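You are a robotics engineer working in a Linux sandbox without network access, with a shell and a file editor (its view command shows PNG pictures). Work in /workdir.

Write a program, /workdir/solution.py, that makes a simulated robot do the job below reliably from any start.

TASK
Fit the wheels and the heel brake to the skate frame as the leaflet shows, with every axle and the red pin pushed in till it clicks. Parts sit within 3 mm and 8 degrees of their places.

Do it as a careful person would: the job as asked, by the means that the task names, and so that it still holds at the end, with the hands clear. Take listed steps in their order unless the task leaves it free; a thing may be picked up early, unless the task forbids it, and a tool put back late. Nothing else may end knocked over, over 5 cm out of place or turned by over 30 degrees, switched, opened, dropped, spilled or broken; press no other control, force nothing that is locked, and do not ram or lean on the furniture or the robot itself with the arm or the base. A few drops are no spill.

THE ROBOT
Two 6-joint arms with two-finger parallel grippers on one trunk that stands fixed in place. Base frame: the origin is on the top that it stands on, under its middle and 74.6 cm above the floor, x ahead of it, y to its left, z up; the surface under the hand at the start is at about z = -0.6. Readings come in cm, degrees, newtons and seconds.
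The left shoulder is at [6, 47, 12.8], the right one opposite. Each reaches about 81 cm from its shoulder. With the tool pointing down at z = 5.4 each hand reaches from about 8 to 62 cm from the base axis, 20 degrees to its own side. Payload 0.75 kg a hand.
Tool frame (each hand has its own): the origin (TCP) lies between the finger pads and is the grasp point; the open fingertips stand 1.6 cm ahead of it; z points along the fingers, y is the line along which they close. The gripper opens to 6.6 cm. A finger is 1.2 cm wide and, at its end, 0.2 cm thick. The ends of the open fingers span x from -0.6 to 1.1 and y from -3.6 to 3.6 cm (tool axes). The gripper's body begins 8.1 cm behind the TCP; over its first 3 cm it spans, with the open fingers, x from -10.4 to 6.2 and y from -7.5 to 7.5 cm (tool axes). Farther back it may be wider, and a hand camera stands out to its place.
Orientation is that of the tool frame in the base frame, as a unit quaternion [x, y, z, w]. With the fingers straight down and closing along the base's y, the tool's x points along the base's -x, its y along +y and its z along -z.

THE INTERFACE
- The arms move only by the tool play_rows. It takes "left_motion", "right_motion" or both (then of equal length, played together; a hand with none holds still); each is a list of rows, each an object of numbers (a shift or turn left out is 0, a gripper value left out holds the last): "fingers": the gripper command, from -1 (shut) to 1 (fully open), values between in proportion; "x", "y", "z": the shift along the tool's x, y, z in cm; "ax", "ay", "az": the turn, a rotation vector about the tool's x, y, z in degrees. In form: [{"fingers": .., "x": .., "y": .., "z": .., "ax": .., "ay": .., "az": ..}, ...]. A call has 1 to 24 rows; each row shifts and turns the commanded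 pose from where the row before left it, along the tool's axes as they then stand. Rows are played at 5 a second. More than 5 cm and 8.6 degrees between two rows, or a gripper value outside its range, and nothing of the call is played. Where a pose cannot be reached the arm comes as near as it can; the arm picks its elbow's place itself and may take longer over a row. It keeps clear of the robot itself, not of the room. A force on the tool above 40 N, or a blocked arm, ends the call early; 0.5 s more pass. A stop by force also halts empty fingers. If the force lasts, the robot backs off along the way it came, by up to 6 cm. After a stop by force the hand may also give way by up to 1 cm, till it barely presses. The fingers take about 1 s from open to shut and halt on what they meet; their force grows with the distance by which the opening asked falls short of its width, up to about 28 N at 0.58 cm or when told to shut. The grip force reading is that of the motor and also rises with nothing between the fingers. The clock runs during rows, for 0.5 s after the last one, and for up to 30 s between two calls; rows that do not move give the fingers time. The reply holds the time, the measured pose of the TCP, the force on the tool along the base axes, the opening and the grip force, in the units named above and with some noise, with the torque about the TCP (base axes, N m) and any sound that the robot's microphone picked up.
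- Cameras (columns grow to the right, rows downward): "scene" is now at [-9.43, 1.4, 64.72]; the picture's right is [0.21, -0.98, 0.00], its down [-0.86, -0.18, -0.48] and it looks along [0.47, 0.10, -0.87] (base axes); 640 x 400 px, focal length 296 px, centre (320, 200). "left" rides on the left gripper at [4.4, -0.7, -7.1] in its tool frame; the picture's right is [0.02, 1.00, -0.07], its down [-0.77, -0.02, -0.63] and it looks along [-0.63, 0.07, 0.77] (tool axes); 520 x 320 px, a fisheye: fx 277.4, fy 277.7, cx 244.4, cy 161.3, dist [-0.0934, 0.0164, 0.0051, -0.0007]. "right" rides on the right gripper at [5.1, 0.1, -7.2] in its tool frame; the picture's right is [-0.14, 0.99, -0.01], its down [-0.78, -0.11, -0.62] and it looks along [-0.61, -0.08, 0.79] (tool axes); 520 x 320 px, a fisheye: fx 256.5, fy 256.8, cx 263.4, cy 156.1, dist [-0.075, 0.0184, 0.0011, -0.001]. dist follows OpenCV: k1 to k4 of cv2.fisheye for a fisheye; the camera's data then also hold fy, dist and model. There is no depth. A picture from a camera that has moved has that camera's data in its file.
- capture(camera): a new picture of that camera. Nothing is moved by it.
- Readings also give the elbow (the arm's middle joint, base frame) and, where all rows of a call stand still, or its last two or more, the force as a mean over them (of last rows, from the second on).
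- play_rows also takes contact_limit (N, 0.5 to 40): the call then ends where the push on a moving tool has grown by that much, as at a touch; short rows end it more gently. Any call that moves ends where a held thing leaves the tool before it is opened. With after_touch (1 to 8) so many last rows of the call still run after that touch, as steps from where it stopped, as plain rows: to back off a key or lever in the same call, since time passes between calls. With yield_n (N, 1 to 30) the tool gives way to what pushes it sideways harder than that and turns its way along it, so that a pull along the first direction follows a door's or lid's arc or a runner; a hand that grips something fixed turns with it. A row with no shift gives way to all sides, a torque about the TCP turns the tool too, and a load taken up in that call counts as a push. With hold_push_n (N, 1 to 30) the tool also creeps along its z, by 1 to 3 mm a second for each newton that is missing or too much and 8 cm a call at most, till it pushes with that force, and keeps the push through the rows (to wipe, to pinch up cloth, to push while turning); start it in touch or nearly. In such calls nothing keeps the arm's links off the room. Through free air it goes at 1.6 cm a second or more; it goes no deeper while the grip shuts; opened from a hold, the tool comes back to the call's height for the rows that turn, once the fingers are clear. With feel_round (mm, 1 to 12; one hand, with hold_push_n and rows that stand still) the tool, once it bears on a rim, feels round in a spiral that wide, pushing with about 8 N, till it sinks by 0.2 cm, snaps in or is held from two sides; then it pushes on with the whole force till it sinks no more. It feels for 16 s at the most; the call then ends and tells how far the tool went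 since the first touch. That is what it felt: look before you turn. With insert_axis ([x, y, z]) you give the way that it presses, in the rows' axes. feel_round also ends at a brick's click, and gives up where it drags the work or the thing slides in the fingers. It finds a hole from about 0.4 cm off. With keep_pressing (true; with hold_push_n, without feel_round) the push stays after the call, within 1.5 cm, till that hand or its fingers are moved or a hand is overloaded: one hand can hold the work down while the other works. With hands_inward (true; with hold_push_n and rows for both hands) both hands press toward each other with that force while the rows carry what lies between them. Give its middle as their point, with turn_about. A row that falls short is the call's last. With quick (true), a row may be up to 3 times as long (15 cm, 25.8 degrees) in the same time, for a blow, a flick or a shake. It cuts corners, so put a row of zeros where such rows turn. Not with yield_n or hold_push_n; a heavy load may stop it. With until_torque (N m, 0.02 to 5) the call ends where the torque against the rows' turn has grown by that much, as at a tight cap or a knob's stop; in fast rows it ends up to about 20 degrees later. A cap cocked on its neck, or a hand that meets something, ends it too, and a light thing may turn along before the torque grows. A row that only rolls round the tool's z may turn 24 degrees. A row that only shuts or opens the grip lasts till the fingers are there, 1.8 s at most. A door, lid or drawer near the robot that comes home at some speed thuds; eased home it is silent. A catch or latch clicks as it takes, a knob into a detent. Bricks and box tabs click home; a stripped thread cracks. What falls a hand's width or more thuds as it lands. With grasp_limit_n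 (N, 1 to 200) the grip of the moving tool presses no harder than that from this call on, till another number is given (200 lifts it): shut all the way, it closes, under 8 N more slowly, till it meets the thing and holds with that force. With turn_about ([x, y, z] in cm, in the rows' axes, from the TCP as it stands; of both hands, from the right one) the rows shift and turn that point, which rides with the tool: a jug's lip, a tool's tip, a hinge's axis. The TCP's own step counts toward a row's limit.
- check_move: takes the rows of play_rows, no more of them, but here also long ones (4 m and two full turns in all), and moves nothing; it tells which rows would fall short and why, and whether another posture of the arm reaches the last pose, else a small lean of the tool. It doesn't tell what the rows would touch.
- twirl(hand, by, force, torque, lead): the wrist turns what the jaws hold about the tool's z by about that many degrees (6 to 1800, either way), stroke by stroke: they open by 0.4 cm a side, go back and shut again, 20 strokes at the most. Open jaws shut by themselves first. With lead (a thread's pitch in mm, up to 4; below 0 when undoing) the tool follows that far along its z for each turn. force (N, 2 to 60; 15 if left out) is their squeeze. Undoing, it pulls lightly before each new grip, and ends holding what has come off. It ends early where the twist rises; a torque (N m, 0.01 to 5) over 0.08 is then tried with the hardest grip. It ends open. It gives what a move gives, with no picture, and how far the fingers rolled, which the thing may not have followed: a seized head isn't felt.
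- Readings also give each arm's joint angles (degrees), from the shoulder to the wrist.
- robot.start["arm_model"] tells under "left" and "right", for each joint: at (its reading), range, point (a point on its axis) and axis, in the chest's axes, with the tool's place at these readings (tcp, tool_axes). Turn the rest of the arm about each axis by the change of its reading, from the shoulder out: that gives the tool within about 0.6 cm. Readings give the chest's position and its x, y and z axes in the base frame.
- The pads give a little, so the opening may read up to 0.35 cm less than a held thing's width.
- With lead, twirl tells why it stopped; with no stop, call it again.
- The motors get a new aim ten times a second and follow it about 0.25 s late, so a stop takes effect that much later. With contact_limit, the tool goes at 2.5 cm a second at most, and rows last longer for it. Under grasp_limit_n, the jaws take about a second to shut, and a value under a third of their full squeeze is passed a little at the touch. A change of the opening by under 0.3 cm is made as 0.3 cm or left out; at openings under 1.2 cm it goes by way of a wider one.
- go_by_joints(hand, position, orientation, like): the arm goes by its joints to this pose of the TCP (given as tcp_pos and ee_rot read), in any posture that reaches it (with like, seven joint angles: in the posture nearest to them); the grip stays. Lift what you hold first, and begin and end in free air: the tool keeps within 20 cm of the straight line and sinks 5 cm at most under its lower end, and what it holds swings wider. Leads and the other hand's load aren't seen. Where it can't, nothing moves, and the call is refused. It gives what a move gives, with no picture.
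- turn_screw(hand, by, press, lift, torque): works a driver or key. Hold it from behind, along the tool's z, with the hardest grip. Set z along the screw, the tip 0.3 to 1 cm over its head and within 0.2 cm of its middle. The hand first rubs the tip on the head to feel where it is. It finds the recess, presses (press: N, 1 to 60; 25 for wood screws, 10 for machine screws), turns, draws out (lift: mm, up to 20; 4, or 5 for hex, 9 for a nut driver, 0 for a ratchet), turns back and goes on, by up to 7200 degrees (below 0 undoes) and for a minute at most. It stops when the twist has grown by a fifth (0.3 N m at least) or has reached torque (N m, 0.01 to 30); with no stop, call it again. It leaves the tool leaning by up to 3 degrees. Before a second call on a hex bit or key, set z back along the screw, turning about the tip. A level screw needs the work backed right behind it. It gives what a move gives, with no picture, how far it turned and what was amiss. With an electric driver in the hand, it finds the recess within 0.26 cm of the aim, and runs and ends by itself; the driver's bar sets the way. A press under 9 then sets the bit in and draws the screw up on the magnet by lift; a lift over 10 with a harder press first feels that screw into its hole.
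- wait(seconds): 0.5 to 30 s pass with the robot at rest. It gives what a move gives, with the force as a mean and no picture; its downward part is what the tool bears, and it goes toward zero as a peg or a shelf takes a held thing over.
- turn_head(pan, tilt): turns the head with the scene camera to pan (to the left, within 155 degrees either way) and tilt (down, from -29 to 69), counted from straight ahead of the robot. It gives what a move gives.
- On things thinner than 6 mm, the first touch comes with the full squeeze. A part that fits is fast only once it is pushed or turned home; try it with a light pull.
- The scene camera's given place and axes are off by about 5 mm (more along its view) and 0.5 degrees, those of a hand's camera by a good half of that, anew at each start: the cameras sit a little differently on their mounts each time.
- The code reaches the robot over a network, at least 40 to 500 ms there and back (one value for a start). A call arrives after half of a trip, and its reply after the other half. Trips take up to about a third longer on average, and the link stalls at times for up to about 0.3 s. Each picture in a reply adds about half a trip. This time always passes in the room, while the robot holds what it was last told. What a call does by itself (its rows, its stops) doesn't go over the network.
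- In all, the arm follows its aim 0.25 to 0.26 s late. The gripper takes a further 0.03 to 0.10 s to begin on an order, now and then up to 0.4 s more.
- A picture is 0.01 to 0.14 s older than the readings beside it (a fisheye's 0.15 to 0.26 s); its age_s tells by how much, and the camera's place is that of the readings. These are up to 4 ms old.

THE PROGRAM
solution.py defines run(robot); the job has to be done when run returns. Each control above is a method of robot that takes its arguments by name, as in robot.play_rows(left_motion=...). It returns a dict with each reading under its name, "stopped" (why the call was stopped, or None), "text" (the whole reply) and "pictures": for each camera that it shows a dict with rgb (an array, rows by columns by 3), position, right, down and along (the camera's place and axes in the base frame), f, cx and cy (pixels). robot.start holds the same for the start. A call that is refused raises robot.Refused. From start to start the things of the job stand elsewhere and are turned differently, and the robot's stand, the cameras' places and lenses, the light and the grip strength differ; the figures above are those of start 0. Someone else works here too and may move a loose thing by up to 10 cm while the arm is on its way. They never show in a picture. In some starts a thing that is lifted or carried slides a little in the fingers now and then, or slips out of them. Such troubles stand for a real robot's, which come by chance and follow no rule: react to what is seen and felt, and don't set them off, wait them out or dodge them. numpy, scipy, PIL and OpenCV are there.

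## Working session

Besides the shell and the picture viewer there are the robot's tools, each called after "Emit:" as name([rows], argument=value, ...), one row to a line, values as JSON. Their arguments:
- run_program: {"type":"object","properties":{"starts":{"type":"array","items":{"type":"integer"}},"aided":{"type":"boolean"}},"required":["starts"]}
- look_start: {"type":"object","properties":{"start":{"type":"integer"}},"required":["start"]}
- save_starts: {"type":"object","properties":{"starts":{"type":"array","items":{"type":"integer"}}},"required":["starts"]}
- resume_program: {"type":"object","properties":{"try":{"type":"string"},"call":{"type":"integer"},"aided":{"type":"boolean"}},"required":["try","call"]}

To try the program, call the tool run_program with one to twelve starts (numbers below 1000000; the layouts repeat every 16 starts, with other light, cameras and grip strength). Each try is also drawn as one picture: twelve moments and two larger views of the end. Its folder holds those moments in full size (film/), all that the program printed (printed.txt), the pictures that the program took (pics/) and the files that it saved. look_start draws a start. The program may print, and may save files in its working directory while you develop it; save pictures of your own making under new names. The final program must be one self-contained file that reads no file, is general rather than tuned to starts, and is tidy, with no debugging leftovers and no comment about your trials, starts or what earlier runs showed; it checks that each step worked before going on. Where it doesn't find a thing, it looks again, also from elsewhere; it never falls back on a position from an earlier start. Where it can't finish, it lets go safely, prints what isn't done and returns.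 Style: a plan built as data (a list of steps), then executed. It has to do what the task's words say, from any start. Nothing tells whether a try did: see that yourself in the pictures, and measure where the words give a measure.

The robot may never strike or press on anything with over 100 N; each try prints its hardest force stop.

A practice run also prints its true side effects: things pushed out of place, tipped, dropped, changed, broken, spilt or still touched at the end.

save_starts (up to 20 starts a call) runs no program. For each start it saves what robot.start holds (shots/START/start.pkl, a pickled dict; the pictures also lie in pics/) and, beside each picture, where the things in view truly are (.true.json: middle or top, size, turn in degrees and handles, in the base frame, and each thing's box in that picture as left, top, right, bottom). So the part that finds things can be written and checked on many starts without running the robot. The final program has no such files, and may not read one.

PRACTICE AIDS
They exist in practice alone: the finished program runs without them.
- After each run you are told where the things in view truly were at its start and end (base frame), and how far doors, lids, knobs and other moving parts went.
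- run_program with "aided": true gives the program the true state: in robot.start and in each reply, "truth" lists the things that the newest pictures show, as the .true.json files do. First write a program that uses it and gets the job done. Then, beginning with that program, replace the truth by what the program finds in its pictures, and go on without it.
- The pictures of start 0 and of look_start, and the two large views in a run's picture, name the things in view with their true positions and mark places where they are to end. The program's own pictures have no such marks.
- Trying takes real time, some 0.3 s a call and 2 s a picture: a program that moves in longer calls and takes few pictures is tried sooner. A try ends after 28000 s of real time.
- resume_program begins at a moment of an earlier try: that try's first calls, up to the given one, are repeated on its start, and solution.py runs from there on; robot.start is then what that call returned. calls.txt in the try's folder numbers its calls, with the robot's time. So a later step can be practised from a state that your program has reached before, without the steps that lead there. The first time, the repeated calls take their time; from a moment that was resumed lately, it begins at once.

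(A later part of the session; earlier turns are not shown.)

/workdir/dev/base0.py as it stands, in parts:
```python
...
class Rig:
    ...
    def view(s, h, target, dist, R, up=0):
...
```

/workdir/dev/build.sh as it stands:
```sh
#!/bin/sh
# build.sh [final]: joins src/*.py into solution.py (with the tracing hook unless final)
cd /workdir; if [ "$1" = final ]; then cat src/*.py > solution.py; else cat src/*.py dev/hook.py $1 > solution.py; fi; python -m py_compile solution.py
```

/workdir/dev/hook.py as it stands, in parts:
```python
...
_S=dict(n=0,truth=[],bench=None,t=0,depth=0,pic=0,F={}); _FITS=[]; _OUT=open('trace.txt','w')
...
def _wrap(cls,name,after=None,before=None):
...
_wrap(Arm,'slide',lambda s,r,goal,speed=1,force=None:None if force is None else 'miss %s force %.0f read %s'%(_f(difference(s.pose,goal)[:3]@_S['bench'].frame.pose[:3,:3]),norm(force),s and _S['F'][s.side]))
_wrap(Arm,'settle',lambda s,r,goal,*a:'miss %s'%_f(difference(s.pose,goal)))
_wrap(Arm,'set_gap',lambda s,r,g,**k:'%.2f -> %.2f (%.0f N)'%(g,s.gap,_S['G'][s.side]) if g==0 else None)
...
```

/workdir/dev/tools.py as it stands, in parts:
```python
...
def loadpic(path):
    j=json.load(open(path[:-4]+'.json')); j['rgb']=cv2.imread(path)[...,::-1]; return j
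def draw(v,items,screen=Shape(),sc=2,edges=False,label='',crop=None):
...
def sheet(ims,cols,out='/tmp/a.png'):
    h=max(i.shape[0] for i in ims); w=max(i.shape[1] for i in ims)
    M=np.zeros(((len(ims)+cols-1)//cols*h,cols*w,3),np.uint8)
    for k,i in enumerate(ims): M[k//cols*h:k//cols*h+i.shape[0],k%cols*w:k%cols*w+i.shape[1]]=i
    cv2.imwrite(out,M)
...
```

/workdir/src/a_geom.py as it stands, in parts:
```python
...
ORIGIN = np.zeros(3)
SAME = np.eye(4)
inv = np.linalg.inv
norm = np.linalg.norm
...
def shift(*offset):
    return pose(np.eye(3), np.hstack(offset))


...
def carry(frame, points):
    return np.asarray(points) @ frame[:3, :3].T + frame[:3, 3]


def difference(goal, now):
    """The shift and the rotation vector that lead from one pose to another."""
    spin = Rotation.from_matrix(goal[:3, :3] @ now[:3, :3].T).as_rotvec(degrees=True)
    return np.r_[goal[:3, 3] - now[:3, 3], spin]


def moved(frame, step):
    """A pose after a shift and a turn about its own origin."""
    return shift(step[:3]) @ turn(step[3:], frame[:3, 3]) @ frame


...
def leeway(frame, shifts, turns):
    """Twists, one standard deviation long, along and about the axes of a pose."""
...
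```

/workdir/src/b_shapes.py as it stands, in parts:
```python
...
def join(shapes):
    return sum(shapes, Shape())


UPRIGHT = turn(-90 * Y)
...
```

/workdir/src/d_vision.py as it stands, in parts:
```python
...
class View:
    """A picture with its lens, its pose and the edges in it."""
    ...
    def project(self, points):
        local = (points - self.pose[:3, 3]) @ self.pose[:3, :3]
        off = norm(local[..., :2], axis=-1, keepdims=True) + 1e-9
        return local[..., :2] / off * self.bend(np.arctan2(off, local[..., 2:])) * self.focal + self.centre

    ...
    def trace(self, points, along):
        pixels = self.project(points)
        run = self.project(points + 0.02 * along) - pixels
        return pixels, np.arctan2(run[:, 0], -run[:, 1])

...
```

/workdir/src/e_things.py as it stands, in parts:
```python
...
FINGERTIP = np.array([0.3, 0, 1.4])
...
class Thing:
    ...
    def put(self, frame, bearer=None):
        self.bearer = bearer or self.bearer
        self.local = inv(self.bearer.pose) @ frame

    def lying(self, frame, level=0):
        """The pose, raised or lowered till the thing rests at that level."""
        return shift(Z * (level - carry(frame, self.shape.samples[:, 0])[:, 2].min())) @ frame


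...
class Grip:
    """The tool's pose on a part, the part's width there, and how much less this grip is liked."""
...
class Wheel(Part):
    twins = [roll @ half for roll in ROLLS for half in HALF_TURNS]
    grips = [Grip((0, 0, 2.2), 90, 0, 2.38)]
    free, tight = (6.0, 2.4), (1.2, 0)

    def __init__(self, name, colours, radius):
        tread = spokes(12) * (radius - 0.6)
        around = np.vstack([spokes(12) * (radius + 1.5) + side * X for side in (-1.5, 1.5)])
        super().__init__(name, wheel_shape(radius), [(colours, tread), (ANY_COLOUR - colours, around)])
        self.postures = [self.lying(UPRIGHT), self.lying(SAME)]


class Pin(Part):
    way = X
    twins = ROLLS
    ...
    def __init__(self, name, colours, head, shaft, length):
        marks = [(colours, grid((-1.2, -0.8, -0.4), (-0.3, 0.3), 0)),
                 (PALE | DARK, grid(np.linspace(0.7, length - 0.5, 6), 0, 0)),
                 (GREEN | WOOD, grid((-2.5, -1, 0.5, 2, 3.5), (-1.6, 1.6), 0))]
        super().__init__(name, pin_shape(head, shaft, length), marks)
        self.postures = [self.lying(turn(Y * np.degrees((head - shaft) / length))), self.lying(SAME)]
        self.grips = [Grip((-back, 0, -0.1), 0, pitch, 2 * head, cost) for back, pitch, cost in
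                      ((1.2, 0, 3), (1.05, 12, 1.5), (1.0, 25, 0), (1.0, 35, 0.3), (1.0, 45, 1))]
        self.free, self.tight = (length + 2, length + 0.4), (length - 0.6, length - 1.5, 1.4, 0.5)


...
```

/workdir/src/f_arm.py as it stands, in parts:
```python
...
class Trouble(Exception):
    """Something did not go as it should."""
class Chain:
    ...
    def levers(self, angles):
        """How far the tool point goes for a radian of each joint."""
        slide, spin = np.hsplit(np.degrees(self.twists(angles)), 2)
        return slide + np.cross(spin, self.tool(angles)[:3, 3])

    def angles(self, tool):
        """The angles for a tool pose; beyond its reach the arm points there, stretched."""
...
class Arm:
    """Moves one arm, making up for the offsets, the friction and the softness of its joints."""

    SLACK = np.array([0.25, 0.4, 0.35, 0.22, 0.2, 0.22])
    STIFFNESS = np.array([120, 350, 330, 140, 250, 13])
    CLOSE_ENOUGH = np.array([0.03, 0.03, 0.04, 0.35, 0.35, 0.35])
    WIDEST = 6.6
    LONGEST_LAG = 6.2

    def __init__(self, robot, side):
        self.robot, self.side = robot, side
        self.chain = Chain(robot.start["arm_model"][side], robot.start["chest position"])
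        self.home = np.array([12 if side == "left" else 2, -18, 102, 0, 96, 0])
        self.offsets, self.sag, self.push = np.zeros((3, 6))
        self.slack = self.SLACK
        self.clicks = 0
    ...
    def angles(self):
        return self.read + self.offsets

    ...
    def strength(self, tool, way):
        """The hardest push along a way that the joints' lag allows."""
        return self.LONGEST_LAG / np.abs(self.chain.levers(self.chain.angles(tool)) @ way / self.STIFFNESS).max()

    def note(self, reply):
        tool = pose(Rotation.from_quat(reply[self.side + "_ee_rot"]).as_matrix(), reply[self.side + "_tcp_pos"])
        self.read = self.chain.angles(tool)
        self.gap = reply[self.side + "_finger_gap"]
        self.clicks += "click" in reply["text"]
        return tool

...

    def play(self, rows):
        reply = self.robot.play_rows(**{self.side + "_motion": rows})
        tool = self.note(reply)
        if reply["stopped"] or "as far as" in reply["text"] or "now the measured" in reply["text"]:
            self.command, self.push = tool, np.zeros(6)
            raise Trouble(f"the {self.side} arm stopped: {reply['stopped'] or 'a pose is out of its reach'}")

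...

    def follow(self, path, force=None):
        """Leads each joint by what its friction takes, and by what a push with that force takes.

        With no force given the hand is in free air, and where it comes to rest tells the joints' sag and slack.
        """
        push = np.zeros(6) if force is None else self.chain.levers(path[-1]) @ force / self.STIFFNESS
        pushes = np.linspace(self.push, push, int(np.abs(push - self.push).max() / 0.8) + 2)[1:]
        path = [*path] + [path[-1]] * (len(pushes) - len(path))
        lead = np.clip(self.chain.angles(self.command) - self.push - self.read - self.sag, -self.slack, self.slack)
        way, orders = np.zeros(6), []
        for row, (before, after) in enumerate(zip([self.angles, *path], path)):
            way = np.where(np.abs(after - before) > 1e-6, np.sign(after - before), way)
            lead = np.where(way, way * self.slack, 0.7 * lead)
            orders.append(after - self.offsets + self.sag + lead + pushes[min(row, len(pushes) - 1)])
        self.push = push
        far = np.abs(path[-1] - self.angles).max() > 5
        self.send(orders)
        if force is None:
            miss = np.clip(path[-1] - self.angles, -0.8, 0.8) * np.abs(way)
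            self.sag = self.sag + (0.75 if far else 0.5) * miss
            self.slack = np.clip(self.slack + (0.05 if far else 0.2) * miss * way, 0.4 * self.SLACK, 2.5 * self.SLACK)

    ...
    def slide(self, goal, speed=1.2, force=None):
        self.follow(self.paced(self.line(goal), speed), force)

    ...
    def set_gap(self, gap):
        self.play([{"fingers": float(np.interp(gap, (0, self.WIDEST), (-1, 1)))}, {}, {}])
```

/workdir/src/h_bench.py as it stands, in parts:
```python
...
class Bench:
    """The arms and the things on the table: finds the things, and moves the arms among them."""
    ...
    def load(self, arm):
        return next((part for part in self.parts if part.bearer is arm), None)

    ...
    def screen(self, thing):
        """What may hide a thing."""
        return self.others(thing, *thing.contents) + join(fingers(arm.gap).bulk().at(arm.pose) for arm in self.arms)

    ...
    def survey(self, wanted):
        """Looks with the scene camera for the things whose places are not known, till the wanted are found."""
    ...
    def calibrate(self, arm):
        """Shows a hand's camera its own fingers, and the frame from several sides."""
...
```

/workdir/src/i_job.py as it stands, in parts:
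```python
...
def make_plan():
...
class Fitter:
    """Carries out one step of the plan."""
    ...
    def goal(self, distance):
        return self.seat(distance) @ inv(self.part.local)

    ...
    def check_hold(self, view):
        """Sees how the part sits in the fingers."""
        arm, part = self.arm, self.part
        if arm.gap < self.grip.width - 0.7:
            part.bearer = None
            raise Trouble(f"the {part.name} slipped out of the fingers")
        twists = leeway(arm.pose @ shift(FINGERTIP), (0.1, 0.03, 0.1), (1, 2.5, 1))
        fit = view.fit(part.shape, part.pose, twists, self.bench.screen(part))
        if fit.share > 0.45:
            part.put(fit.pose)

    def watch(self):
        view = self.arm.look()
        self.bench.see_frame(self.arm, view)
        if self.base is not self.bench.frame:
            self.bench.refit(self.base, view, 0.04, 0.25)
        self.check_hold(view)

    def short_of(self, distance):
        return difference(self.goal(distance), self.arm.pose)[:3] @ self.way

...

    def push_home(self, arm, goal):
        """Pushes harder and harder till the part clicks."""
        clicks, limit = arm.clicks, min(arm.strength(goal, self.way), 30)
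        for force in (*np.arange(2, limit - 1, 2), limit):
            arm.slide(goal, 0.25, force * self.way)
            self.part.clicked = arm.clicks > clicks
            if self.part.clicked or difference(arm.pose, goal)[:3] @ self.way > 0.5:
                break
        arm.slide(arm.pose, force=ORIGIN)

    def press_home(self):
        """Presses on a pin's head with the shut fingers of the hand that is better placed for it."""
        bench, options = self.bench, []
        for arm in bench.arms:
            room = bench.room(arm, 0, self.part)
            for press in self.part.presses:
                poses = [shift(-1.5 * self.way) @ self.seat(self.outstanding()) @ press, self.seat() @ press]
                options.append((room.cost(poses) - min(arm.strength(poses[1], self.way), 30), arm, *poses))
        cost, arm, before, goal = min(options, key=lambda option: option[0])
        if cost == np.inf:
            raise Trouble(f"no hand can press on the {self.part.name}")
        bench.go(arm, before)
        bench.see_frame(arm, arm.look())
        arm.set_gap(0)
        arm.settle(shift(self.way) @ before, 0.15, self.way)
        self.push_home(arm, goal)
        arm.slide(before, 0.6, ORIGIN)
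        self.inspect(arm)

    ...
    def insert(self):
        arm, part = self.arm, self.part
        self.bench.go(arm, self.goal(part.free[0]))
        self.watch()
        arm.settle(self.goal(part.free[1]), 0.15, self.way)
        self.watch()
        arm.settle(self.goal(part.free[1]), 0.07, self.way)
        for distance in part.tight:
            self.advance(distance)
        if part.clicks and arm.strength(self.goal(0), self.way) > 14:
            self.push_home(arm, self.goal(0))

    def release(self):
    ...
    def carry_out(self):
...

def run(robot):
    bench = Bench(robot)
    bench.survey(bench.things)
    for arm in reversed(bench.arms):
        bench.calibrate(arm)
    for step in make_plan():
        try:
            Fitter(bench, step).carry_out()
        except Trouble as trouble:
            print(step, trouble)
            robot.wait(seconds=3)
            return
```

Emit:
resume_program(try="015_start6", call=398)

```text
start 6: the program ran to its end; ended at 743 s after 8 calls; force stops 1, the hardest at 40 N; side effects: sk axle4 is still touched; picture: runs/016_start6/film.png
truly, at the start (base frame, cm): white wheel middle [26.9, 46.1, 4.1], turned 74.0 degrees; orange wheel middle [20.3, 47.9, 4.3], turned 74.0 degrees; orange wheel middle [29.3, 54.9, 4.3], turned 74.0 degrees; white wheel middle [22.8, 56.8, 4.1], turned 74.0 degrees; brake holder middle [38.5, -11.3, 1.8], turned -66.0 degrees; brake pad middle [31.1, -7.3, 1.8], turned -88.0 degrees; gold axle middle [23.8, -14.1, 1.9], turned -87.0 degrees; gold axle middle [24.0, -18.1, 1.9], turned -87.0 degrees; gold axle middle [24.2, -22.1, 1.9], turned -87.0 degrees; black axle middle [24.8, -26.1, 1.9], turned -87.0 degrees; red pin middle [25.0,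 -30.1, 1.8], turned -87.0 degrees; skate leaflet middle [55.9, 7.7, 13.2], turned -81.0 degrees; axle rest middle [24.0, -22.1, 1.0], turned -87.0 degrees; wheel rack middle [24.9, 51.5, 1.2], turned -106.0 degrees
truly, at the end (base frame, cm): white wheel middle [25.5, 29.1, 6.5], turned -87.0 degrees; orange wheel middle [25.8, 21.3, 6.5], turned -87.0 degrees; orange wheel middle [26.2, 13.5, 6.5], turned -88.0 degrees; white wheel middle [26.5, 5.7, 6.5], turned -87.0 degrees; brake holder middle [26.6, 1.9, 6.4], turned -88.0 degrees; brake pad middle [31.1, -7.3, 1.8], turned -88.0 degrees; gold axle middle [24.8, 29.1, 6.5], turned -88.0 degrees; gold axle middle [25.1, 21.3, 6.5], turned -88.0 degrees; gold axle middle [25.4, 13.5, 6.5], turned -88.0 degrees; black axle middle [25.6, 5.7, 6.5], turned -86.0 degrees; red pin middle [25.0, -30.5, 1.8], turned -87.0 degrees; wheel rack middle [24.7, 51.5, 1.2], turned -106.0 degrees; axle rest middle [24.0, -22.6, 1.0], turned -87.0 degrees; skate leaflet middle [55.9, 7.7, 13.2], turned -81.0 degrees
[ 0.43716856 -0.12137866  0.02554656] [ 0.96202652 -0.26710405  0.05621738]
  d [-0.04 -0.02  0.  ] [-0.1  0.  -0.1  0.4  0.2 -1.6] F [-0.5, -1.6, -1.4] 726.9 ['stops so far: 1', 'stopped in row 9 (right hand): the arm was blocked; the commanded pose is now the measured one']
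  d [ 0.09 -0.03 -0.05] [-1.2 -0.1 -0.2  3.3 -0.1 -7.5] F [-18.1, -11.8, -1.6] 730.5 ['stops so far: 1']
  d [ 0.31 -0.01 -0.06] [-1.8  0.3 -1.1  4.4  0.6 -9.6] F [-24.3, -19.8, -1.6] 734.1 ['stops so far: 1']
  d [ 0.28 -0.01 -0.07] [-1.9  0.5 -1.4  4.6  0.8 -9.8] F [1.1, 0.0, 0.8] 735.4 ['stops so far: 2', 'stopped in row 4 (right hand): the arm was blocked (hand on something outside); the commanded pose is now the measured one']
  d [ 0.2   0.11 -0.06] [ -2.9   2.4  -5.3   8.    4.5 -15.2] F [-0.4, 0.3, 2.1] 738.7 ['stops so far: 3, the hardest at 40 N', 'stopped in row 14 (right hand): the force on the tool passed its limit at 40 N (the readings are from after the stop); the commanded pose is now the measured one']
  d [ 0.21  0.1  -0.06] [ -2.9   2.4  -5.3   8.    4.5 -15.1] F [-0.6, 0.6, 2.1] 740.3 ['stops so far: 3, the hardest at 40 N']
  d [ 0.21  0.1  -0.06] [ -2.9   2.4  -5.3   8.    4.5 -15.1] F [0.1, 1.2, 2.4] 741.5 ['stops so far: 3, the hardest at 40 N']
  d [ 0.18  0.05 -0.07] [ -2.6   2.   -4.5   7.3   3.9 -12.9] F [8.0, 12.5, 3.2] 742.7 ['stops so far: 3, the hardest at 40 N']
```

```bash
cd /workdir
python -c "
import cv2
a=cv2.imread('runs/015_start4/film.png'); cv2.imwrite('/tmp/b.png',a[400:])"; sed -n '/black axle through/,/advance/p' runs/015_start6/trace.txt | tail -12 | cut -c1-150; tail -5 runs/015_start4/trace.txt | cut -c1-200
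```

```text
 366     fit#191 check_hold share 0.63 seen 59 mix 1.0
 366    check_hold: at -2.04 -32.16 -0.43 0.61 -0.08 -0.09 | hand -0.08 -0.01 -0.01 -0.07 -0.45 -0.12 gap 1.46 est-true 0.27 0.14 0.05 yaw 0.2 tilt 90
 368   travel: right q [ 89  49  55 -25  76  91] at [15.4  5.4  7.3]
 369   fit#192 update share 0.76 seen 303 mix 0.9
 369    fit#193 check_hold share 0.55 seen 50 mix 0.5
 369   check_hold: at -7.23 -0.07 -0.24 -0.92 -0.69 0.84 | hand -0.07 -0.01 0.00 -0.06 -1.58 -0.10 gap 1.46 est-true 0.18 0.02 -0.15 yaw 0.1 tilt 89
 371   settle: miss -0.02 -0.06 -0.12 -0.35 0.05 0.48
 372   fit#194 update share 0.80 seen 405 mix 0.7
 372    fit#195 check_hold share 0.52 seen 48 mix 2.1
 372   check_hold: at -5.27 -0.04 0.03 -0.31 -5.01 1.11 | hand -0.09 0.00 -0.00 -0.24 -6.65 -0.66 gap 1.46 est-true 0.13 0.04 0.15 yaw 0.4 tilt 89
 373   settle: miss 0.08 0.02 -0.00 -0.20 -0.05 -0.34
 373   advance [4.24]
  35     fit#24 check_hold share 0.85 seen 89 mix 0.8
  35    check_hold: at 1.77 36.07 1.50 20.17 0.83 2.80 | hand 0.01 0.02 -0.10 -0.52 -0.13 0.10 gap 2.36 est-true -0.56 0.22 -0.03 yaw 0.3 tilt 89
  36      !! heard: thud | stopped in row 9 (left hand): the held thing left the tool; the commanded pose is now the measured one
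  36    TROUBLE the left arm stopped: stopped in row 9 (left hand): the held thing left the tool; the commanded pose is now the measured one
  37  END t=100 cpu=8
```

View /tmp/b.png

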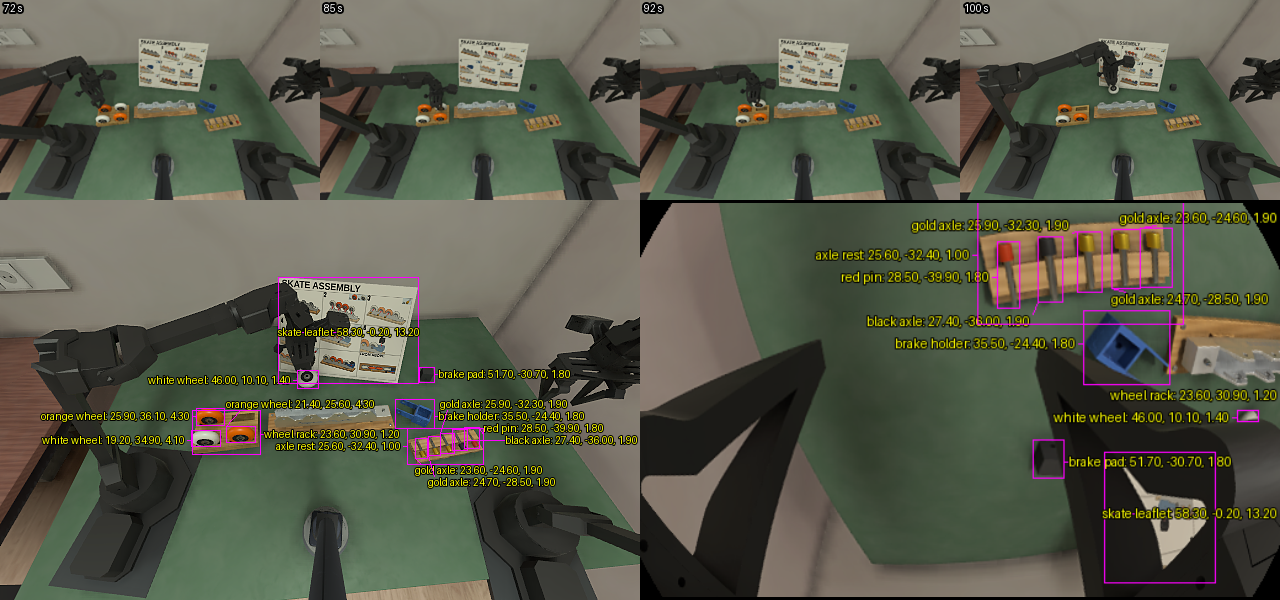

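```bash
cd /workdir && python - <<'E'
p='src/f_arm.py'; s=open(p).read()
s=s.replace('''self.clicks += "click" in reply["text"]''','''self.clicks += any(sound in reply["text"] for sound in ("snap", "click"))''')
s=s.replace("LONGEST_LAG = 6.2","LONGEST_LAG = 5.2")
s=s.replace('''"""The hardest push along a way that the joints' lag allows."""''','''"""The hardest lasting push along a way that the joints' lag allows."""''')
a=s.index("    def play(self, rows):"); b=s.index("    def follow(")
s=s[:a]+'''    def play(self, rows, **options):
        reply = self.robot.play_rows(**{self.side + "_motion": rows}, **options)
        tool = self.note(reply)
        if reply["stopped"] or "as far as" in reply["text"] or "now the measured" in reply["text"]:
            self.command, self.push = tool, np.zeros(6)
            raise Trouble(f"the {self.side} arm stopped: {reply['stopped'] or 'a pose is out of its reach'}")

    def row(self, angles):
        step = difference(inv(self.command) @ self.chain.tool(angles), SAME).round(2)
        self.command = self.command @ moved(SAME, step)
        return dict(zip(("x", "y", "z", "ax", "ay", "az"), step.tolist()))

    def send(self, orders):
        """Commands a series of joint angles."""
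        rows = []
        for order in orders:
            step = difference(self.chain.tool(order), self.command)
            pieces = int(max(norm(step[:3]) / 4.4, norm(step[3:]) / 7.8)) + 1
            rows += map(self.row, np.linspace(self.chain.angles(self.command), order, pieces + 1)[1:])
        rows += [{}] * 2
        for first in range(0, len(rows), 24):
            self.play(rows[first:first + 24])

    def surge(self, force):
        """Adds a force to the push for a moment."""
        steady = self.chain.angles(self.command)
        peak = steady + self.chain.levers(self.angles) @ force / self.STIFFNESS
        self.play([self.row(peak), {}, self.row(steady), {}, {}], quick=True)

'''+s[b:]
open(p,'w').write(s)

p='src/e_things.py'; s=open(p).read()
s=s.replace("    grips = [Grip((0, 0, 2.2), 90, 0, 2.38)]\n","")
s=s.replace("""        self.postures = [self.lying(UPRIGHT), self.lying(SAME)]
""","""        self.postures = [self.lying(UPRIGHT), self.lying(SAME)]
        chord = np.sqrt(radius ** 2 - 3.25 ** 2) + 0.55
        self.grips = [Grip((0, 0, 2.2), 90, 0, 2.38)]
        self.grips += [Grip((0.005 * pitch, 0, chord), 0, pitch, 6.3, 10) for pitch in (-75, -60, -45, 45, 60, 75)]
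""")
s=s.replace("(length - 0.6, length - 1.5, 1.4, 0.5)","(length - 0.7, length - 1.6)")
open(p,'w').write(s)

p='src/i_job.py'; s=open(p).read()
a=s.index("    def push_home("); b=s.index("    def press_home(")
s=s[:a]+'''    def push_home(self, arm, goal):
        """Pushes harder and harder till the part clicks."""
        clicks, lasting = arm.clicks, arm.strength(goal, self.way)
        for force in range(2, 33, 3):
            if force < lasting + 3:
                arm.slide(goal, 0.25, min(force, lasting) * self.way)
            else:
                arm.surge((force - lasting) * self.way)
            self.part.clicked = arm.clicks > clicks
            if self.part.clicked or difference(arm.pose, goal)[:3] @ self.way > 0.6:
                break
        arm.slide(arm.pose, force=ORIGIN)

'''+s[b:]
s=s.replace("""        if part.clicks and arm.strength(self.goal(0), self.way) > 14:
            self.push_home(arm, self.goal(0))
""","""        for force in (0, 2, 4, 6):
            if self.short_of(0) > 0.8:
                arm.slide(self.goal(0.3), 0.25, force * self.way)
""")
a=s.index("        twists = leeway(arm.pose @ shift(FINGERTIP)"); b=s.index("    def watch(")
s=s[:a]+'''        firm, slid = (view.fit(part.shape, part.pose, leeway(arm.pose @ shift(FINGERTIP), *play), self.bench.screen(part))
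                      for play in (((0.08, 0.03, 0.08), (0.7, 0.8, 0.7)), ((0.4, 0.03, 0.4), (3, 10, 3))))
        fit = slid if slid.merit > firm.merit + 0.08 else firm
        if fit.share > 0.45:
            part.put(fit.pose)

'''+s[b:]
a=s.index("def run(robot)")
s=s[:a]+'''def run(robot):
    bench = Bench(robot)
    bench.survey(bench.things)
    for arm in reversed(bench.arms):
        bench.calibrate(arm)
    for step in make_plan():
        for attempt in range(3):
            fitter = Fitter(bench, step)
            try:
                fitter.carry_out()
                break
            except Trouble as trouble:
                print(step, str(trouble)[:90])
                robot.wait(seconds=3)
                if fitter.arm is None or fitter.arm.gap > 0.7 and fitter.part.bearer is fitter.arm:
                    return
                fitter.part.bearer = None
                fitter.arm.set_gap(6.6)
                fitter.arm.slide(shift(3 * Z) @ fitter.arm.pose)
        else:
            return
'''
open(p,'w').write(s)
p='dev/hook.py'; s=open(p).read()
s=s.replace("_wrap(Arm,'settle'","_wrap(Arm,'surge',lambda s,r,f:'+%.0f read %s'%(norm(f),_S['F'][s.side]))\n_wrap(Arm,'settle'")
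open(p,'w').write(s)
E
dev/build.sh
```

```text
(no output)
```

Emit:
run_program(starts=[4,8,1,2], aided=true)

```text
start 4: the program ran to its end; ended at 684 s after 313 calls; force stops 0; side effects: none; picture: runs/017_start4/film.png
truly, at the start (base frame, cm): white wheel middle [28.0, 27.2, 4.1], turned 103.0 degrees; orange wheel middle [21.4, 25.6, 4.3], turned 103.0 degrees; orange wheel middle [26.0, 36.1, 4.3], turned 103.0 degrees; white wheel middle [19.3, 34.9, 4.1], turned -77.0 degrees; brake holder middle [35.5, -24.4, 1.8], turned -114.0 degrees; brake pad middle [51.7, -30.7, 1.8], turned -94.0 degrees; gold axle middle [23.6, -24.6, 1.9], turned -73.0 degrees; gold axle middle [24.7, -28.5, 1.9], turned -73.0 degrees; gold axle middle [25.9, -32.3, 1.9], turned -73.0 degrees; black axle middle [27.4, -36.0, 1.9], turned -73.0 degrees; red pin middle [28.5, -39.9, 1.8], turned -73.0 degrees; skate leaflet middle [58.2, -0.1, 13.2], turned -92.0 degrees; axle rest middle [25.6, -32.4, 1.0], turned -73.0 degrees; wheel rack middle [23.7, 31.0, 1.2], turned -77.0 degrees
truly, at the end (base frame, cm): white wheel middle [32.2, -8.6, 6.5], turned 100.0 degrees; orange wheel middle [30.8, -0.9, 6.5], turned 100.0 degrees; orange wheel middle [29.5, 6.8, 6.5], turned 100.0 degrees; white wheel middle [28.2, 14.5, 6.5], turned -80.0 degrees; brake holder middle [35.5, -24.4, 1.8], turned -114.0 degrees; brake pad middle [51.7, -30.7, 1.8], turned -94.0 degrees; gold axle middle [27.4, 14.4, 6.5], turned -80.0 degrees; gold axle middle [28.8, 6.7, 6.5], turned -80.0 degrees; gold axle middle [30.2, -1.0, 6.5], turned -80.0 degrees; axle rest middle [25.6, -32.5, 1.0], turned -73.0 degrees; wheel rack middle [23.5, 30.9, 1.2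], turned -77.0 degrees; skate leaflet middle [58.2, -0.1, 13.2], turned -92.0 degrees
brake holder onto the heel no hand can take the brake holder to its place

start 8: the program ran to its end; ended at 848 s after 453 calls; force stops 0; side effects: none; picture: runs/017_start8/film.png
truly, at the start (base frame, cm): white wheel middle [41.4, 31.6, 3.2], turned 79.0 degrees; orange wheel middle [34.7, 32.7, 3.5], turned 79.0 degrees; orange wheel middle [43.0, 40.6, 3.5], turned 79.0 degrees; white wheel middle [36.4, 41.9, 3.2], turned 79.0 degrees; brake holder middle [35.3, -29.9, 0.9], turned -106.0 degrees; brake pad middle [55.0, -27.1, 1.0], turned -101.0 degrees; gold axle middle [10.6, -15.2, 1.1], turned -78.0 degrees; gold axle middle [11.5, -19.1, 1.1], turned -78.0 degrees; gold axle middle [12.4, -23.0, 1.1], turned -78.0 degrees; black axle middle [13.6, -26.8, 1.1], turned -78.0 degrees; red pin middle [14.4, -30.7, 1.0], turned -78.0 degrees; axle rest middle [12.1, -23.0, 0.1], turned -78.0 degrees; skate leaflet middle [61.0, 3.2, 12.3], turned -104.0 degrees; wheel rack middle [38.9, 36.8, 0.4], turned -101.0 degrees
truly, at the end (base frame, cm): white wheel middle [32.3, -8.1, 5.6], turned 87.0 degrees; orange wheel middle [32.7, -0.4, 5.6], turned 87.0 degrees; orange wheel middle [33.1, 7.4, 5.6], turned -93.0 degrees; white wheel middle [33.5, 15.2, 5.6], turned -93.0 degrees; brake holder middle [32.0, -12.0, 5.5], turned -92.0 degrees; brake pad middle [31.9, -14.7, 7.1], turned -92.0 degrees; gold axle middle [32.8, 15.2, 5.7], turned -93.0 degrees; gold axle middle [32.3, 7.5, 5.7], turned -93.0 degrees; gold axle middle [31.9, -0.3, 5.7], turned -93.0 degrees; black axle middle [31.5, -8.1, 5.7], turned -93.0 degrees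; red pin middle [31.1, -14.7, 6.4], turned -92.0 degrees; wheel rack middle [38.5, 36.8, 0.4], turned -100.0 degrees; axle rest middle [12.2, -23.2, 0.1], turned -78.0 degrees
brake holder onto the heel the brake holder has moved
red pin through the holder and the pad the right arm stopped: stopped in row 4 (right hand): the arm was blocked (hand on somethi
red pin through the holder and the pad can't find the red pin

start 1: the program ran to its end; ended at 959 s after 482 calls; force stops 0; side effects: none; picture: runs/017_start1/film.png
truly, at the start (base frame, cm): white wheel middle [34.8, 31.4, 3.3], turned 58.0 degrees; orange wheel middle [29.0, 35.0, 3.6], turned 58.0 degrees; orange wheel middle [39.7, 39.2, 3.6], turned -122.0 degrees; white wheel middle [33.9, 42.8, 3.3], turned 58.0 degrees; brake holder middle [36.0, -21.9, 1.0], turned -100.0 degrees; brake pad middle [47.1, -17.1, 1.1], turned -69.0 degrees; gold axle middle [24.4, -21.0, 1.2], turned -118.0 degrees; gold axle middle [22.5, -24.6, 1.2], turned -118.0 degrees; gold axle middle [20.6, -28.1, 1.2], turned -118.0 degrees; black axle middle [19.0, -31.8, 1.2], turned -118.0 degrees; red pin middle [17.2, -35.3, 1.1], turned -118.0 degrees; skate leaflet middle [60.2, 7.9, 12.4], turned -81.0 degrees; axle rest middle [20.4, -28.0, 0.2], turned -118.0 degrees; wheel rack middle [34.4, 37.1, 0.5], turned -122.0 degrees
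truly, at the end (base frame, cm): white wheel middle [37.7, 19.7, 5.8], turned -99.0 degrees; orange wheel middle [36.5, 12.0, 5.8], turned -99.0 degrees; orange wheel middle [35.4, 4.3, 5.8], turned 82.0 degrees; white wheel middle [34.2, -3.4, 5.8], turned -99.0 degrees; brake holder middle [33.6, -7.2, 5.6], turned -98.0 degrees; brake pad middle [33.2, -9.9, 7.3], turned -98.0 degrees; gold axle middle [37.0, 19.8, 5.8], turned -99.0 degrees; gold axle middle [34.6, 4.4, 5.8], turned -99.0 degrees; gold axle middle [35.8, 12.1, 5.8], turned -99.0 degrees; black axle middle [33.4, -3.3, 5.8], turned -99.0 degrees; red pin middle [32.5, -9.8, 6.5], turned -98.0 degrees; axle rest middle [20.1, -28.5, 0.2], turned -118.0 degrees; wheel rack middle [34.2, 37.3, 0.5], turned -122.0 degrees; skate leaflet middle [60.2, 7.9, 12.4], turned -81.0 degrees

start 2: the program ran to its end; ended at 862 s after 439 calls; force stops 0; side effects: none; picture: runs/017_start2/film.png
truly, at the start (base frame, cm): white wheel middle [47.8, 18.5, 3.7], turned 58.0 degrees; orange wheel middle [42.2, 22.2, 3.9], turned -122.0 degrees; orange wheel middle [52.7, 26.2, 3.9], turned 58.0 degrees; white wheel middle [47.0, 29.9, 3.7], turned 58.0 degrees; brake holder middle [29.2, -24.9, 1.4], turned -138.0 degrees; brake pad middle [27.5, -36.7, 1.4], turned -106.0 degrees; gold axle middle [12.6, -7.9, 1.5], turned -108.0 degrees; gold axle middle [11.4, -11.7, 1.5], turned -108.0 degrees; gold axle middle [10.1, -15.5, 1.5], turned -108.0 degrees; black axle middle [9.2, -19.4, 1.5], turned -108.0 degrees; red pin middle [8.0, -23.2, 1.4], turned -108.0 degrees; skate leaflet middle [51.8, -11.7, 12.8], turned -114.0 degrees; wheel rack middle [47.4, 24.2, 0.8],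 turned -122.0 degrees; axle rest middle [9.9, -15.4, 0.6], turned -108.0 degrees
truly, at the end (base frame, cm): white wheel middle [34.1, 13.5, 6.1], turned 77.0 degrees; orange wheel middle [32.4, 5.9, 6.1], turned -103.0 degrees; orange wheel middle [30.6, -1.7, 6.1], turned -104.0 degrees; white wheel middle [28.9, -9.3, 6.1], turned -103.0 degrees; brake holder middle [28.0, -13.1, 6.0], turned -102.0 degrees; brake pad middle [27.4, -15.7, 7.6], turned -103.0 degrees; gold axle middle [33.4, 13.7, 6.1], turned -103.0 degrees; gold axle middle [29.9, -1.5, 6.1], turned -103.0 degrees; gold axle middle [31.6, 6.1, 6.1], turned -103.0 degrees; black axle middle [28.2, -9.1, 6.1], turned -103.0 degrees; red pin middle [26.6, -15.5, 6.8], turned -102.0 degrees; axle rest middle [9.8, -16.0, 0.6], turned -108.0 degrees; skate leaflet middle [51.8, -11.7, 12.8], turned -114.0 degrees; wheel rack middle [47.0, 24.5, 0.8], turned -122.0 degrees
```

```bash
cd /workdir && for s in 4 8 1 2; do echo "s$s:" $(grep -A1 "snap" runs/017_start$s/trace.txt | grep -E "slide|surge" | sed -E 's/.*(force [0-9]+|\+[0-9]+) read/\1/' | tr -d ' '); echo " feel:" $(grep -E "=====|feel_round" runs/017_start$s/trace.txt | sed -E 's/.*======== (.).*/\1/; s/.*feel_round //'); done; sed -n '/brake holder onto/,$p' runs/017_start4/trace.txt | cut -c1-170; grep -B9 -A1 "has moved" runs/017_start8/trace.txt | cut -c1-170;  grep -B12 -m1 "blocked" runs/017_start8/trace.txt | cut -c1-170
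```

```text
s4: +6[-18.46,-4.67,1.79] +6[-16.55,-0.09,-0.09] +8[-17.69,-7.59,0.76]
 feel: w [0.12] o o w g [0.12] [0.22] [0.32] g g b
s8: force21[-24.1,5.77,-0.88] +4[-16.75,-6.3,-1.69] +3[-13.28,-6.2,-0.67] force15[-18.46,-6.3,-0.07]
 feel: w o o w g g g b b b b r r
s1: force20[-23.1,7.63,0.25] force20[-19.41,1.08,-1.82] force17[-16.15,0.63,-1.09] +6[-16.69,11.56,-0.18] force14[-13.12,3.64,-6.27]
 feel: w o o w g [0.12] g [0.12] g b b [0.12] b r
s2: force17[-16.23,-0.07,-3.61] force18[-16.03,-3.8,-2.2] +5[-15.13,-2.57,-1.56] +8[-17.64,-1.58,-0.28] force11[-11.45,2.39,1.76]
 feel: w o o w g g [0.12] g b b b r
 312  carry_out ======== brake holder onto the heel t=679 cpu=39
 312    TROUBLE no hand can take the brake holder to its place
 313  END t=684 cpu=39
 288   find: brake holder ('34.61 -32.29 -1.11', '0.00 0.01 1.00', 'est-true 0.04 0.17 -0.15 yaw -0.2 tilt 90')
 288    fit#186 refit share 0.83 seen 357 mix 0.4
 288   locate: brake holder 34.61 -32.28 -1.13 est-true 0.04 0.18 -0.16 yaw -0.2 tilt 90
 288   choose: right [ 34.6 -32.3  -1.1] tilt pick 1 place 0 width 4.6
 288   grasp []
 290    travel: right q [ 27  10 108   0  62 -47] at [ 34.5 -32.6   8.8]
 291     fit#187 refit share 0.03 seen 12 mix 3.2
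 291     find: brake holder ('29.81 -37.75 -1.15', '-0.01 0.00 1.00', 'est-true -0.05 0.25 -0.20 yaw -0.5 tilt 90')
 291    locate: brake holder 29.81 -37.75 -1.15 est-true -0.05 0.25 -0.20 yaw -0.5 tilt 90
 292    TROUBLE the brake holder has moved
 295  carry_out ======== brake holder onto the heel t=570 cpu=38
 427    set_gap: 0.00 -> 0.00 (26 N)
 428    settle: miss -0.00 -0.08 -0.02 -0.23 -0.01 0.36
 428    push_home []
 429     slide: miss -1.87 0.71 -0.23 force 2 read [-14.5, -4.34, -0.09]
 430     slide: miss -1.87 0.72 -0.27 force 5 read [-16.54, -1.34, 1.7]
 431     slide: miss -1.22 0.55 -0.14 force 8 read [-16.03, -2.47, 0.43]
 432     slide: miss -1.01 0.54 -0.16 force 11 read [-15.96, 5.57, 0.76]
 433     slide: miss -0.87 0.56 -0.17 force 14 read [-17.08, 5.29, 0.37]
 434     slide: miss -0.71 0.55 -0.11 force 17 read [-17.6, 9.22, -2.42]
 435     slide: miss -0.55 0.56 -0.15 force 18 read [-18.21, 8.68, -0.48]
 436     surge: +5 read [-18.82, 9.79, -1.84]
 437     surge: +8 read [-19.52, 8.93, -2.13]
 438        !! heard: snap | stops so far: 1 | stopped in row 4 (right hand): the arm was blocked (hand on something outside); the commanded pose is now the measured one
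```

```bash
cd /workdir && grep -h " find:" runs/017_start4/trace.txt | head -7 | cut -c1-170; sed -n '/red pin through/,/press_home/p' runs/017_start8/trace.txt | sed -n '/advance/,$p' | grep -v fit# | cut -c1-150 | head -14;  sed -n '/gold axle through wheel 1/,/press_home/p' runs/017_start4/trace.txt | sed -n '/set_gap/,$p' | grep -v fit# | cut -c1-150
```

```text
   4  find: skate frame ('30.73 2.78 -0.35', '0.00 0.00 1.00', '')
   4  find: leaflet ('48.78 -0.19 0.06', '0.00 0.00 1.00', '')
   4  find: wheel rack ('24.49 30.93 -0.40', '0.00 0.00 1.00', 'est-true 0.77 -0.19 -0.35 yaw -0.6 tilt 0')
   4  find: axle rest ('25.73 -32.43 -0.47', '0.00 0.00 1.00', 'est-true 0.12 -0.05 -0.46 yaw -0.9 tilt 0')
   4  find: brake holder ('34.44 -27.08 3.36', '-0.00 0.00 -1.00', 'est-true 0.11 -0.31 -0.27 yaw -3.1 tilt 90')
   4  find: brake pad ('51.88 -31.12 -0.47', '-0.00 0.00 1.00', 'est-true 0.11 -0.44 -0.37 yaw -4.4 tilt 90')
 412   advance [4.14]
 413    slide: miss -0.08 -0.03 -0.02 force 0 read [-3.96, -5.04, -0.8]
 414    check_hold: at -4.21 -0.03 -0.00 0.15 -0.12 -0.24 | hand 0.06 -0.01 0.03 -0.01 0.05 0.04 gap 1.26 est-true 0.12 0.14 -0.14 yaw -0.5 tilt 90
 414   advance [3.2399999999999998]
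 415    slide: miss -0.04 0.01 0.03 force 0 read [-4.0, -6.01, -1.01]
 416    check_hold: at -3.29 0.05 0.03 0.38 0.27 0.12 | hand 0.06 -0.01 0.03 -0.01 0.07 -0.16 gap 1.26 est-true 0.05 0.17 -0.12 yaw -0.1 tilt 90
 417   slide: miss -2.40 0.15 -0.23 force 0 read [-20.21, -13.72, 4.37]
 418   slide: miss -2.38 0.14 -0.24 force 2 read [-19.79, -11.29, 4.81]
 419   slide: miss -2.35 0.14 -0.24 force 4 read [-21.54, -10.54, 5.37]
 420   slide: miss -1.70 0.11 -0.12 force 6 read [-19.68, -8.54, 3.25]
 420   release []
 422    slide: miss 0.19 -0.11 -0.46 force 0 read [-0.03, 0.26, -3.83]
 424    inspect: at -2.29 -0.02 0.06 0.03 -1.47 -0.02 est-true 0.04 0.24 0.06 yaw -0.3 tilt 91
 424   press_home []
 160    set_gap: 0.00 -> 1.46 (33 N)
 161    slide: miss -0.12 -0.06 -0.14 force 0 read [-0.29, -0.56, -4.86]
 162    check_hold: at -11.01 -38.04 -0.87 -20.80 -0.16 6.24 | hand -0.06 0.01 -0.05 -0.14 -0.07 -0.35 gap 1.46 est-true -0.18 -0.04 -0.20 yaw -0.1 ti
 164   travel: right q [ 84  50  56 -23  51  89] at [18.1 12.4  7.3]
 165   check_hold: at -6.74 0.15 -0.41 -0.44 0.31 0.69 | hand -0.07 0.00 -0.03 -0.07 -0.32 -0.17 gap 1.46 est-true -0.16 0.10 -0.01 yaw 0.3 tilt 90
 167   settle: miss 0.27 -0.08 -0.02 -0.40 -0.16 0.05
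 168   check_hold: at -4.33 -0.10 0.02 -0.36 0.07 0.11 | hand -0.07 0.00 -0.01 -0.11 -0.29 -0.25 gap 1.46 est-true -0.14 0.19 0.03 yaw -0.3 tilt 90
 169   settle: miss 0.09 0.03 0.05 0.07 0.20 -0.23
 169   advance [3.42]
 170    slide: miss -0.11 -0.01 -0.03 force 0 read [-1.84, -10.65, -0.87]
 171    check_hold: at -3.51 -0.03 -0.05 0.15 -2.87 -2.65 | hand -0.13 -0.00 0.13 0.31 -4.21 0.91 gap 1.46 est-true -0.17 0.05 0.03 yaw -2.1 tilt 90
 171   advance [2.52]
 172    slide: miss -1.03 0.17 -0.23 force 0 read [-5.57, -15.3, 0.15]
 173    check_hold: at -3.60 0.15 -0.24 -0.42 0.60 0.48 | hand -0.14 -0.00 0.10 0.30 -4.39 0.88 gap 1.46 est-true -0.10 0.17 -0.13 yaw 0.0 tilt 91
 174    slide: miss -1.03 0.18 -0.33 force 1 read [-5.58, -5.35, 1.35]
 175    check_hold: at -3.63 0.17 -0.30 -0.46 0.50 0.23 | hand -0.13 -0.01 0.06 0.31 -4.73 0.91 gap 1.46 est-true -0.14 0.18 -0.09 yaw -0.2 tilt 92
 175    feel_round [0.12]
 178    slide: miss -0.69 0.08 -0.50 force 0 read [-3.82, -12.91, -3.47]
 179    check_hold: at -3.35 0.04 -0.41 -0.43 -4.32 -0.00 | hand -0.11 -0.01 0.01 -0.09 -9.55 -0.27 gap 1.46 est-true -0.23 0.21 -0.09 yaw -2.4 tilt 9
 179    feel_round [0.22]
 182    slide: miss -0.28 0.09 -0.25 force 0 read [-3.38, -11.84, -2.88]
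 183    check_hold: at -2.82 0.05 -0.28 -0.15 -0.09 0.23 | hand -0.11 -0.01 -0.01 -0.14 -9.83 -0.37 gap 1.46 est-true -0.21 0.23 -0.15 yaw -0.2 tilt 9
 183    feel_round [0.32]
 186    slide: miss -0.04 0.16 -0.37 force 0 read [2.34, 12.84, 2.64]
 187    check_hold: at -2.59 0.12 -0.38 -0.07 -0.09 -0.11 | hand -0.12 -0.02 -0.03 -0.08 -10.09 -0.18 gap 1.46 est-true -0.18 0.24 -0.16 yaw -0.5 tilt
 188   slide: miss -1.09 0.18 -0.24 force 0 read [-8.37, -22.69, -0.09]
 189   slide: miss -1.08 0.17 -0.25 force 2 read [-5.35, -1.87, 4.54]
 190   slide: miss -1.05 0.16 -0.25 force 4 read [-5.77, 0.42, 4.31]
 191   slide: miss -1.04 0.17 -0.24 force 6 read [-10.92, -9.03, 4.35]
 191   release []
 193    slide: miss 0.03 -0.04 -1.12 force 0 read [4.43, 13.97, -0.12]
 195    inspect: at -1.45 -0.07 -0.17 -0.01 0.15 0.75 est-true -0.23 0.19 -0.06 yaw -2.7 tilt 92
 195   press_home []
```

```bash
cd /workdir && cat > dev/acc.py <<'E'
# error of the estimated part pose just before insertion, against its true final place
import sys,glob,re,numpy as np
np.set_printoptions(precision=2,suppress=True,linewidth=200)
R={}
for d in sorted(sum((glob.glob('/workdir/runs/'+g) for g in sys.argv[1:]),[])):
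    for blk in open(d+'/trace.txt').read().split('======== ')[1:]:
        if 'advance' not in blk or 'inspect:' not in blk: continue
        pre=[l for l in blk.split('advance')[0].split('\n') if 'check_hold:' in l][-1]; fin=[l for l in blk.split('\n') if 'inspect:' in l][-1]
        try: g=lambda l,k:np.array(l.split(k)[1].split()[:3],float); e=g(pre,'est-true')-g(fin,'est-true')+g(fin,' at ')
        except Exception: continue
        R.setdefault(' '.join(blk.split()[:2]),[]).append(np.r_[e,'feel' in blk])
for k,v in R.items():
    v=np.array(v); print(k,len(v),'mean',v.mean(0),'sd',v.std(0)[:3],'feel:',v[v[:,3]>0][:,:3].round(2).tolist())
E
python dev/acc.py '015*' '017*'; for s in 1 2; do sed -n '/red pin through/,$p' runs/017_start$s/trace.txt | sed -n '/advance/,$p' | grep slide | cut -c1-100 | sed -n 3,12p; done
```

```text
white wheel 12 mean [-0.   -0.04  0.08  0.17] sd [0.04 0.04 0.04] feel: [[-0.08, -0.05, 0.12], [-0.05, -0.07, 0.11]]
orange wheel 12 mean [ 0.   -0.03 -0.05  0.  ] sd [0.05 0.05 0.05] feel: []
gold axle 18 mean [ 0.16 -0.    0.1   0.28] sd [0.07 0.05 0.05] feel: [[0.24, 0.05, 0.1], [0.13, -0.02, 0.1], [0.22, -0.07, 0.2], [0.3, 0.08, 0.12], [0.15, 0.08, 0.12]]
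brake holder 5 mean [ 0.    0.08 -0.07  0.  ] sd [0.02 0.04 0.06] feel: []
black axle 5 mean [ 0.07 -0.01  0.08  0.4 ] sd [0.08 0.04 0.12] feel: [[0.03, -0.03, 0.31], [0.13, -0.03, -0.01]]
brake pad 5 mean [ 0.03  0.09 -0.1   0.  ] sd [0.03 0.08 0.07] feel: []
red pin 3 mean [-0.74 -0.01 -0.14  0.  ] sd [1.07 0.07 0.03] feel: []
 460    slide: miss -0.29 -0.06 -0.11 force 0 read [-3.55, -5.98, -0.4]
 462   slide: miss -2.16 0.19 -0.18 force 0 read [-11.88, -6.44, 2.46]
 463   slide: miss -1.75 0.23 -0.19 force 2 read [-10.93, -5.28, 2.11]
 464   slide: miss -1.74 0.21 -0.20 force 4 read [-14.22, -5.88, 2.47]
 465   slide: miss -1.71 0.20 -0.20 force 6 read [-14.58, -3.42, 2.85]
 467    slide: miss -0.28 -0.13 -0.07 force 0 read [0.17, -0.11, -3.87]
 474     slide: miss -1.99 0.32 -0.40 force 2 read [-12.15, -4.98, 0.18]
 475     slide: miss -1.81 0.25 -0.46 force 5 read [-12.63, 0.3, -0.6]
 476     slide: miss -1.73 0.22 -0.47 force 8 read [-15.71, -2.43, -1.29]
 477     slide: miss -0.95 -0.05 -0.52 force 11 read [-15.56, -0.57, -2.82]
 420   slide: miss -1.64 0.04 -0.05 force 0 read [-12.2, -7.65, 1.03]
 421   slide: miss -1.58 0.07 -0.03 force 2 read [-12.16, -5.21, 0.77]
 422   slide: miss -1.54 0.08 -0.01 force 4 read [-14.67, -5.67, 0.69]
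 423   slide: miss -1.50 0.03 -0.05 force 6 read [-13.84, 0.57, 4.11]
 425    slide: miss -0.15 0.04 0.01 force 0 read [0.27, 0.27, -3.78]
 432     slide: miss -1.92 0.35 -0.07 force 2 read [-11.11, 8.51, -1.54]
 433     slide: miss -1.88 0.26 -0.18 force 5 read [-14.5, 2.63, 1.04]
 434     slide: miss -0.69 0.22 -0.00 force 8 read [-12.84, -1.84, 0.43]
 435     slide: miss -0.05 -0.08 -0.05 force 11 read [-11.45, 2.39, 1.76]
 436     slide: miss -0.06 -0.09 -0.05 force 0 read [-0.92, 0.89, -0.87]
```

```bash
cd /workdir && cat > /tmp/p.py <<'E'
exec(open('/workdir/dev/tools.py').read())
import re
ims=[]
for d in sorted(glob.glob('/workdir/runs/01[57]_start*')):
    t=open(d+'/trace.txt').read()
    if 'brake pad into' not in t: continue
    ks=list(map(int,re.findall(r'fit#(\d+)',t.split('brake pad into')[1])))
    F=pickle.load(open(d+'/fits.pkl','rb')); P=sorted(glob.glob(d+'/pics/*.png'),key=lambda p:int(os.path.basename(p).split('_')[0])); P=[p for p in P if '/000_' not in p]
    f=F[ks[0]]; v=View(loadpic(P[f['pic']-1])); v.pose=f['cam']; c=v.project(carry(f['pose'],(0,0,1.9)))
    v.rgb=np.minimum(v.rgb*1.6,255)
    ims.append(draw(v,[],sc=3,edges=True,crop=(c,110,110),label=d[-10:]))
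sheet(ims,5)
E
python /tmp/p.py
```

```text
(no output)
```

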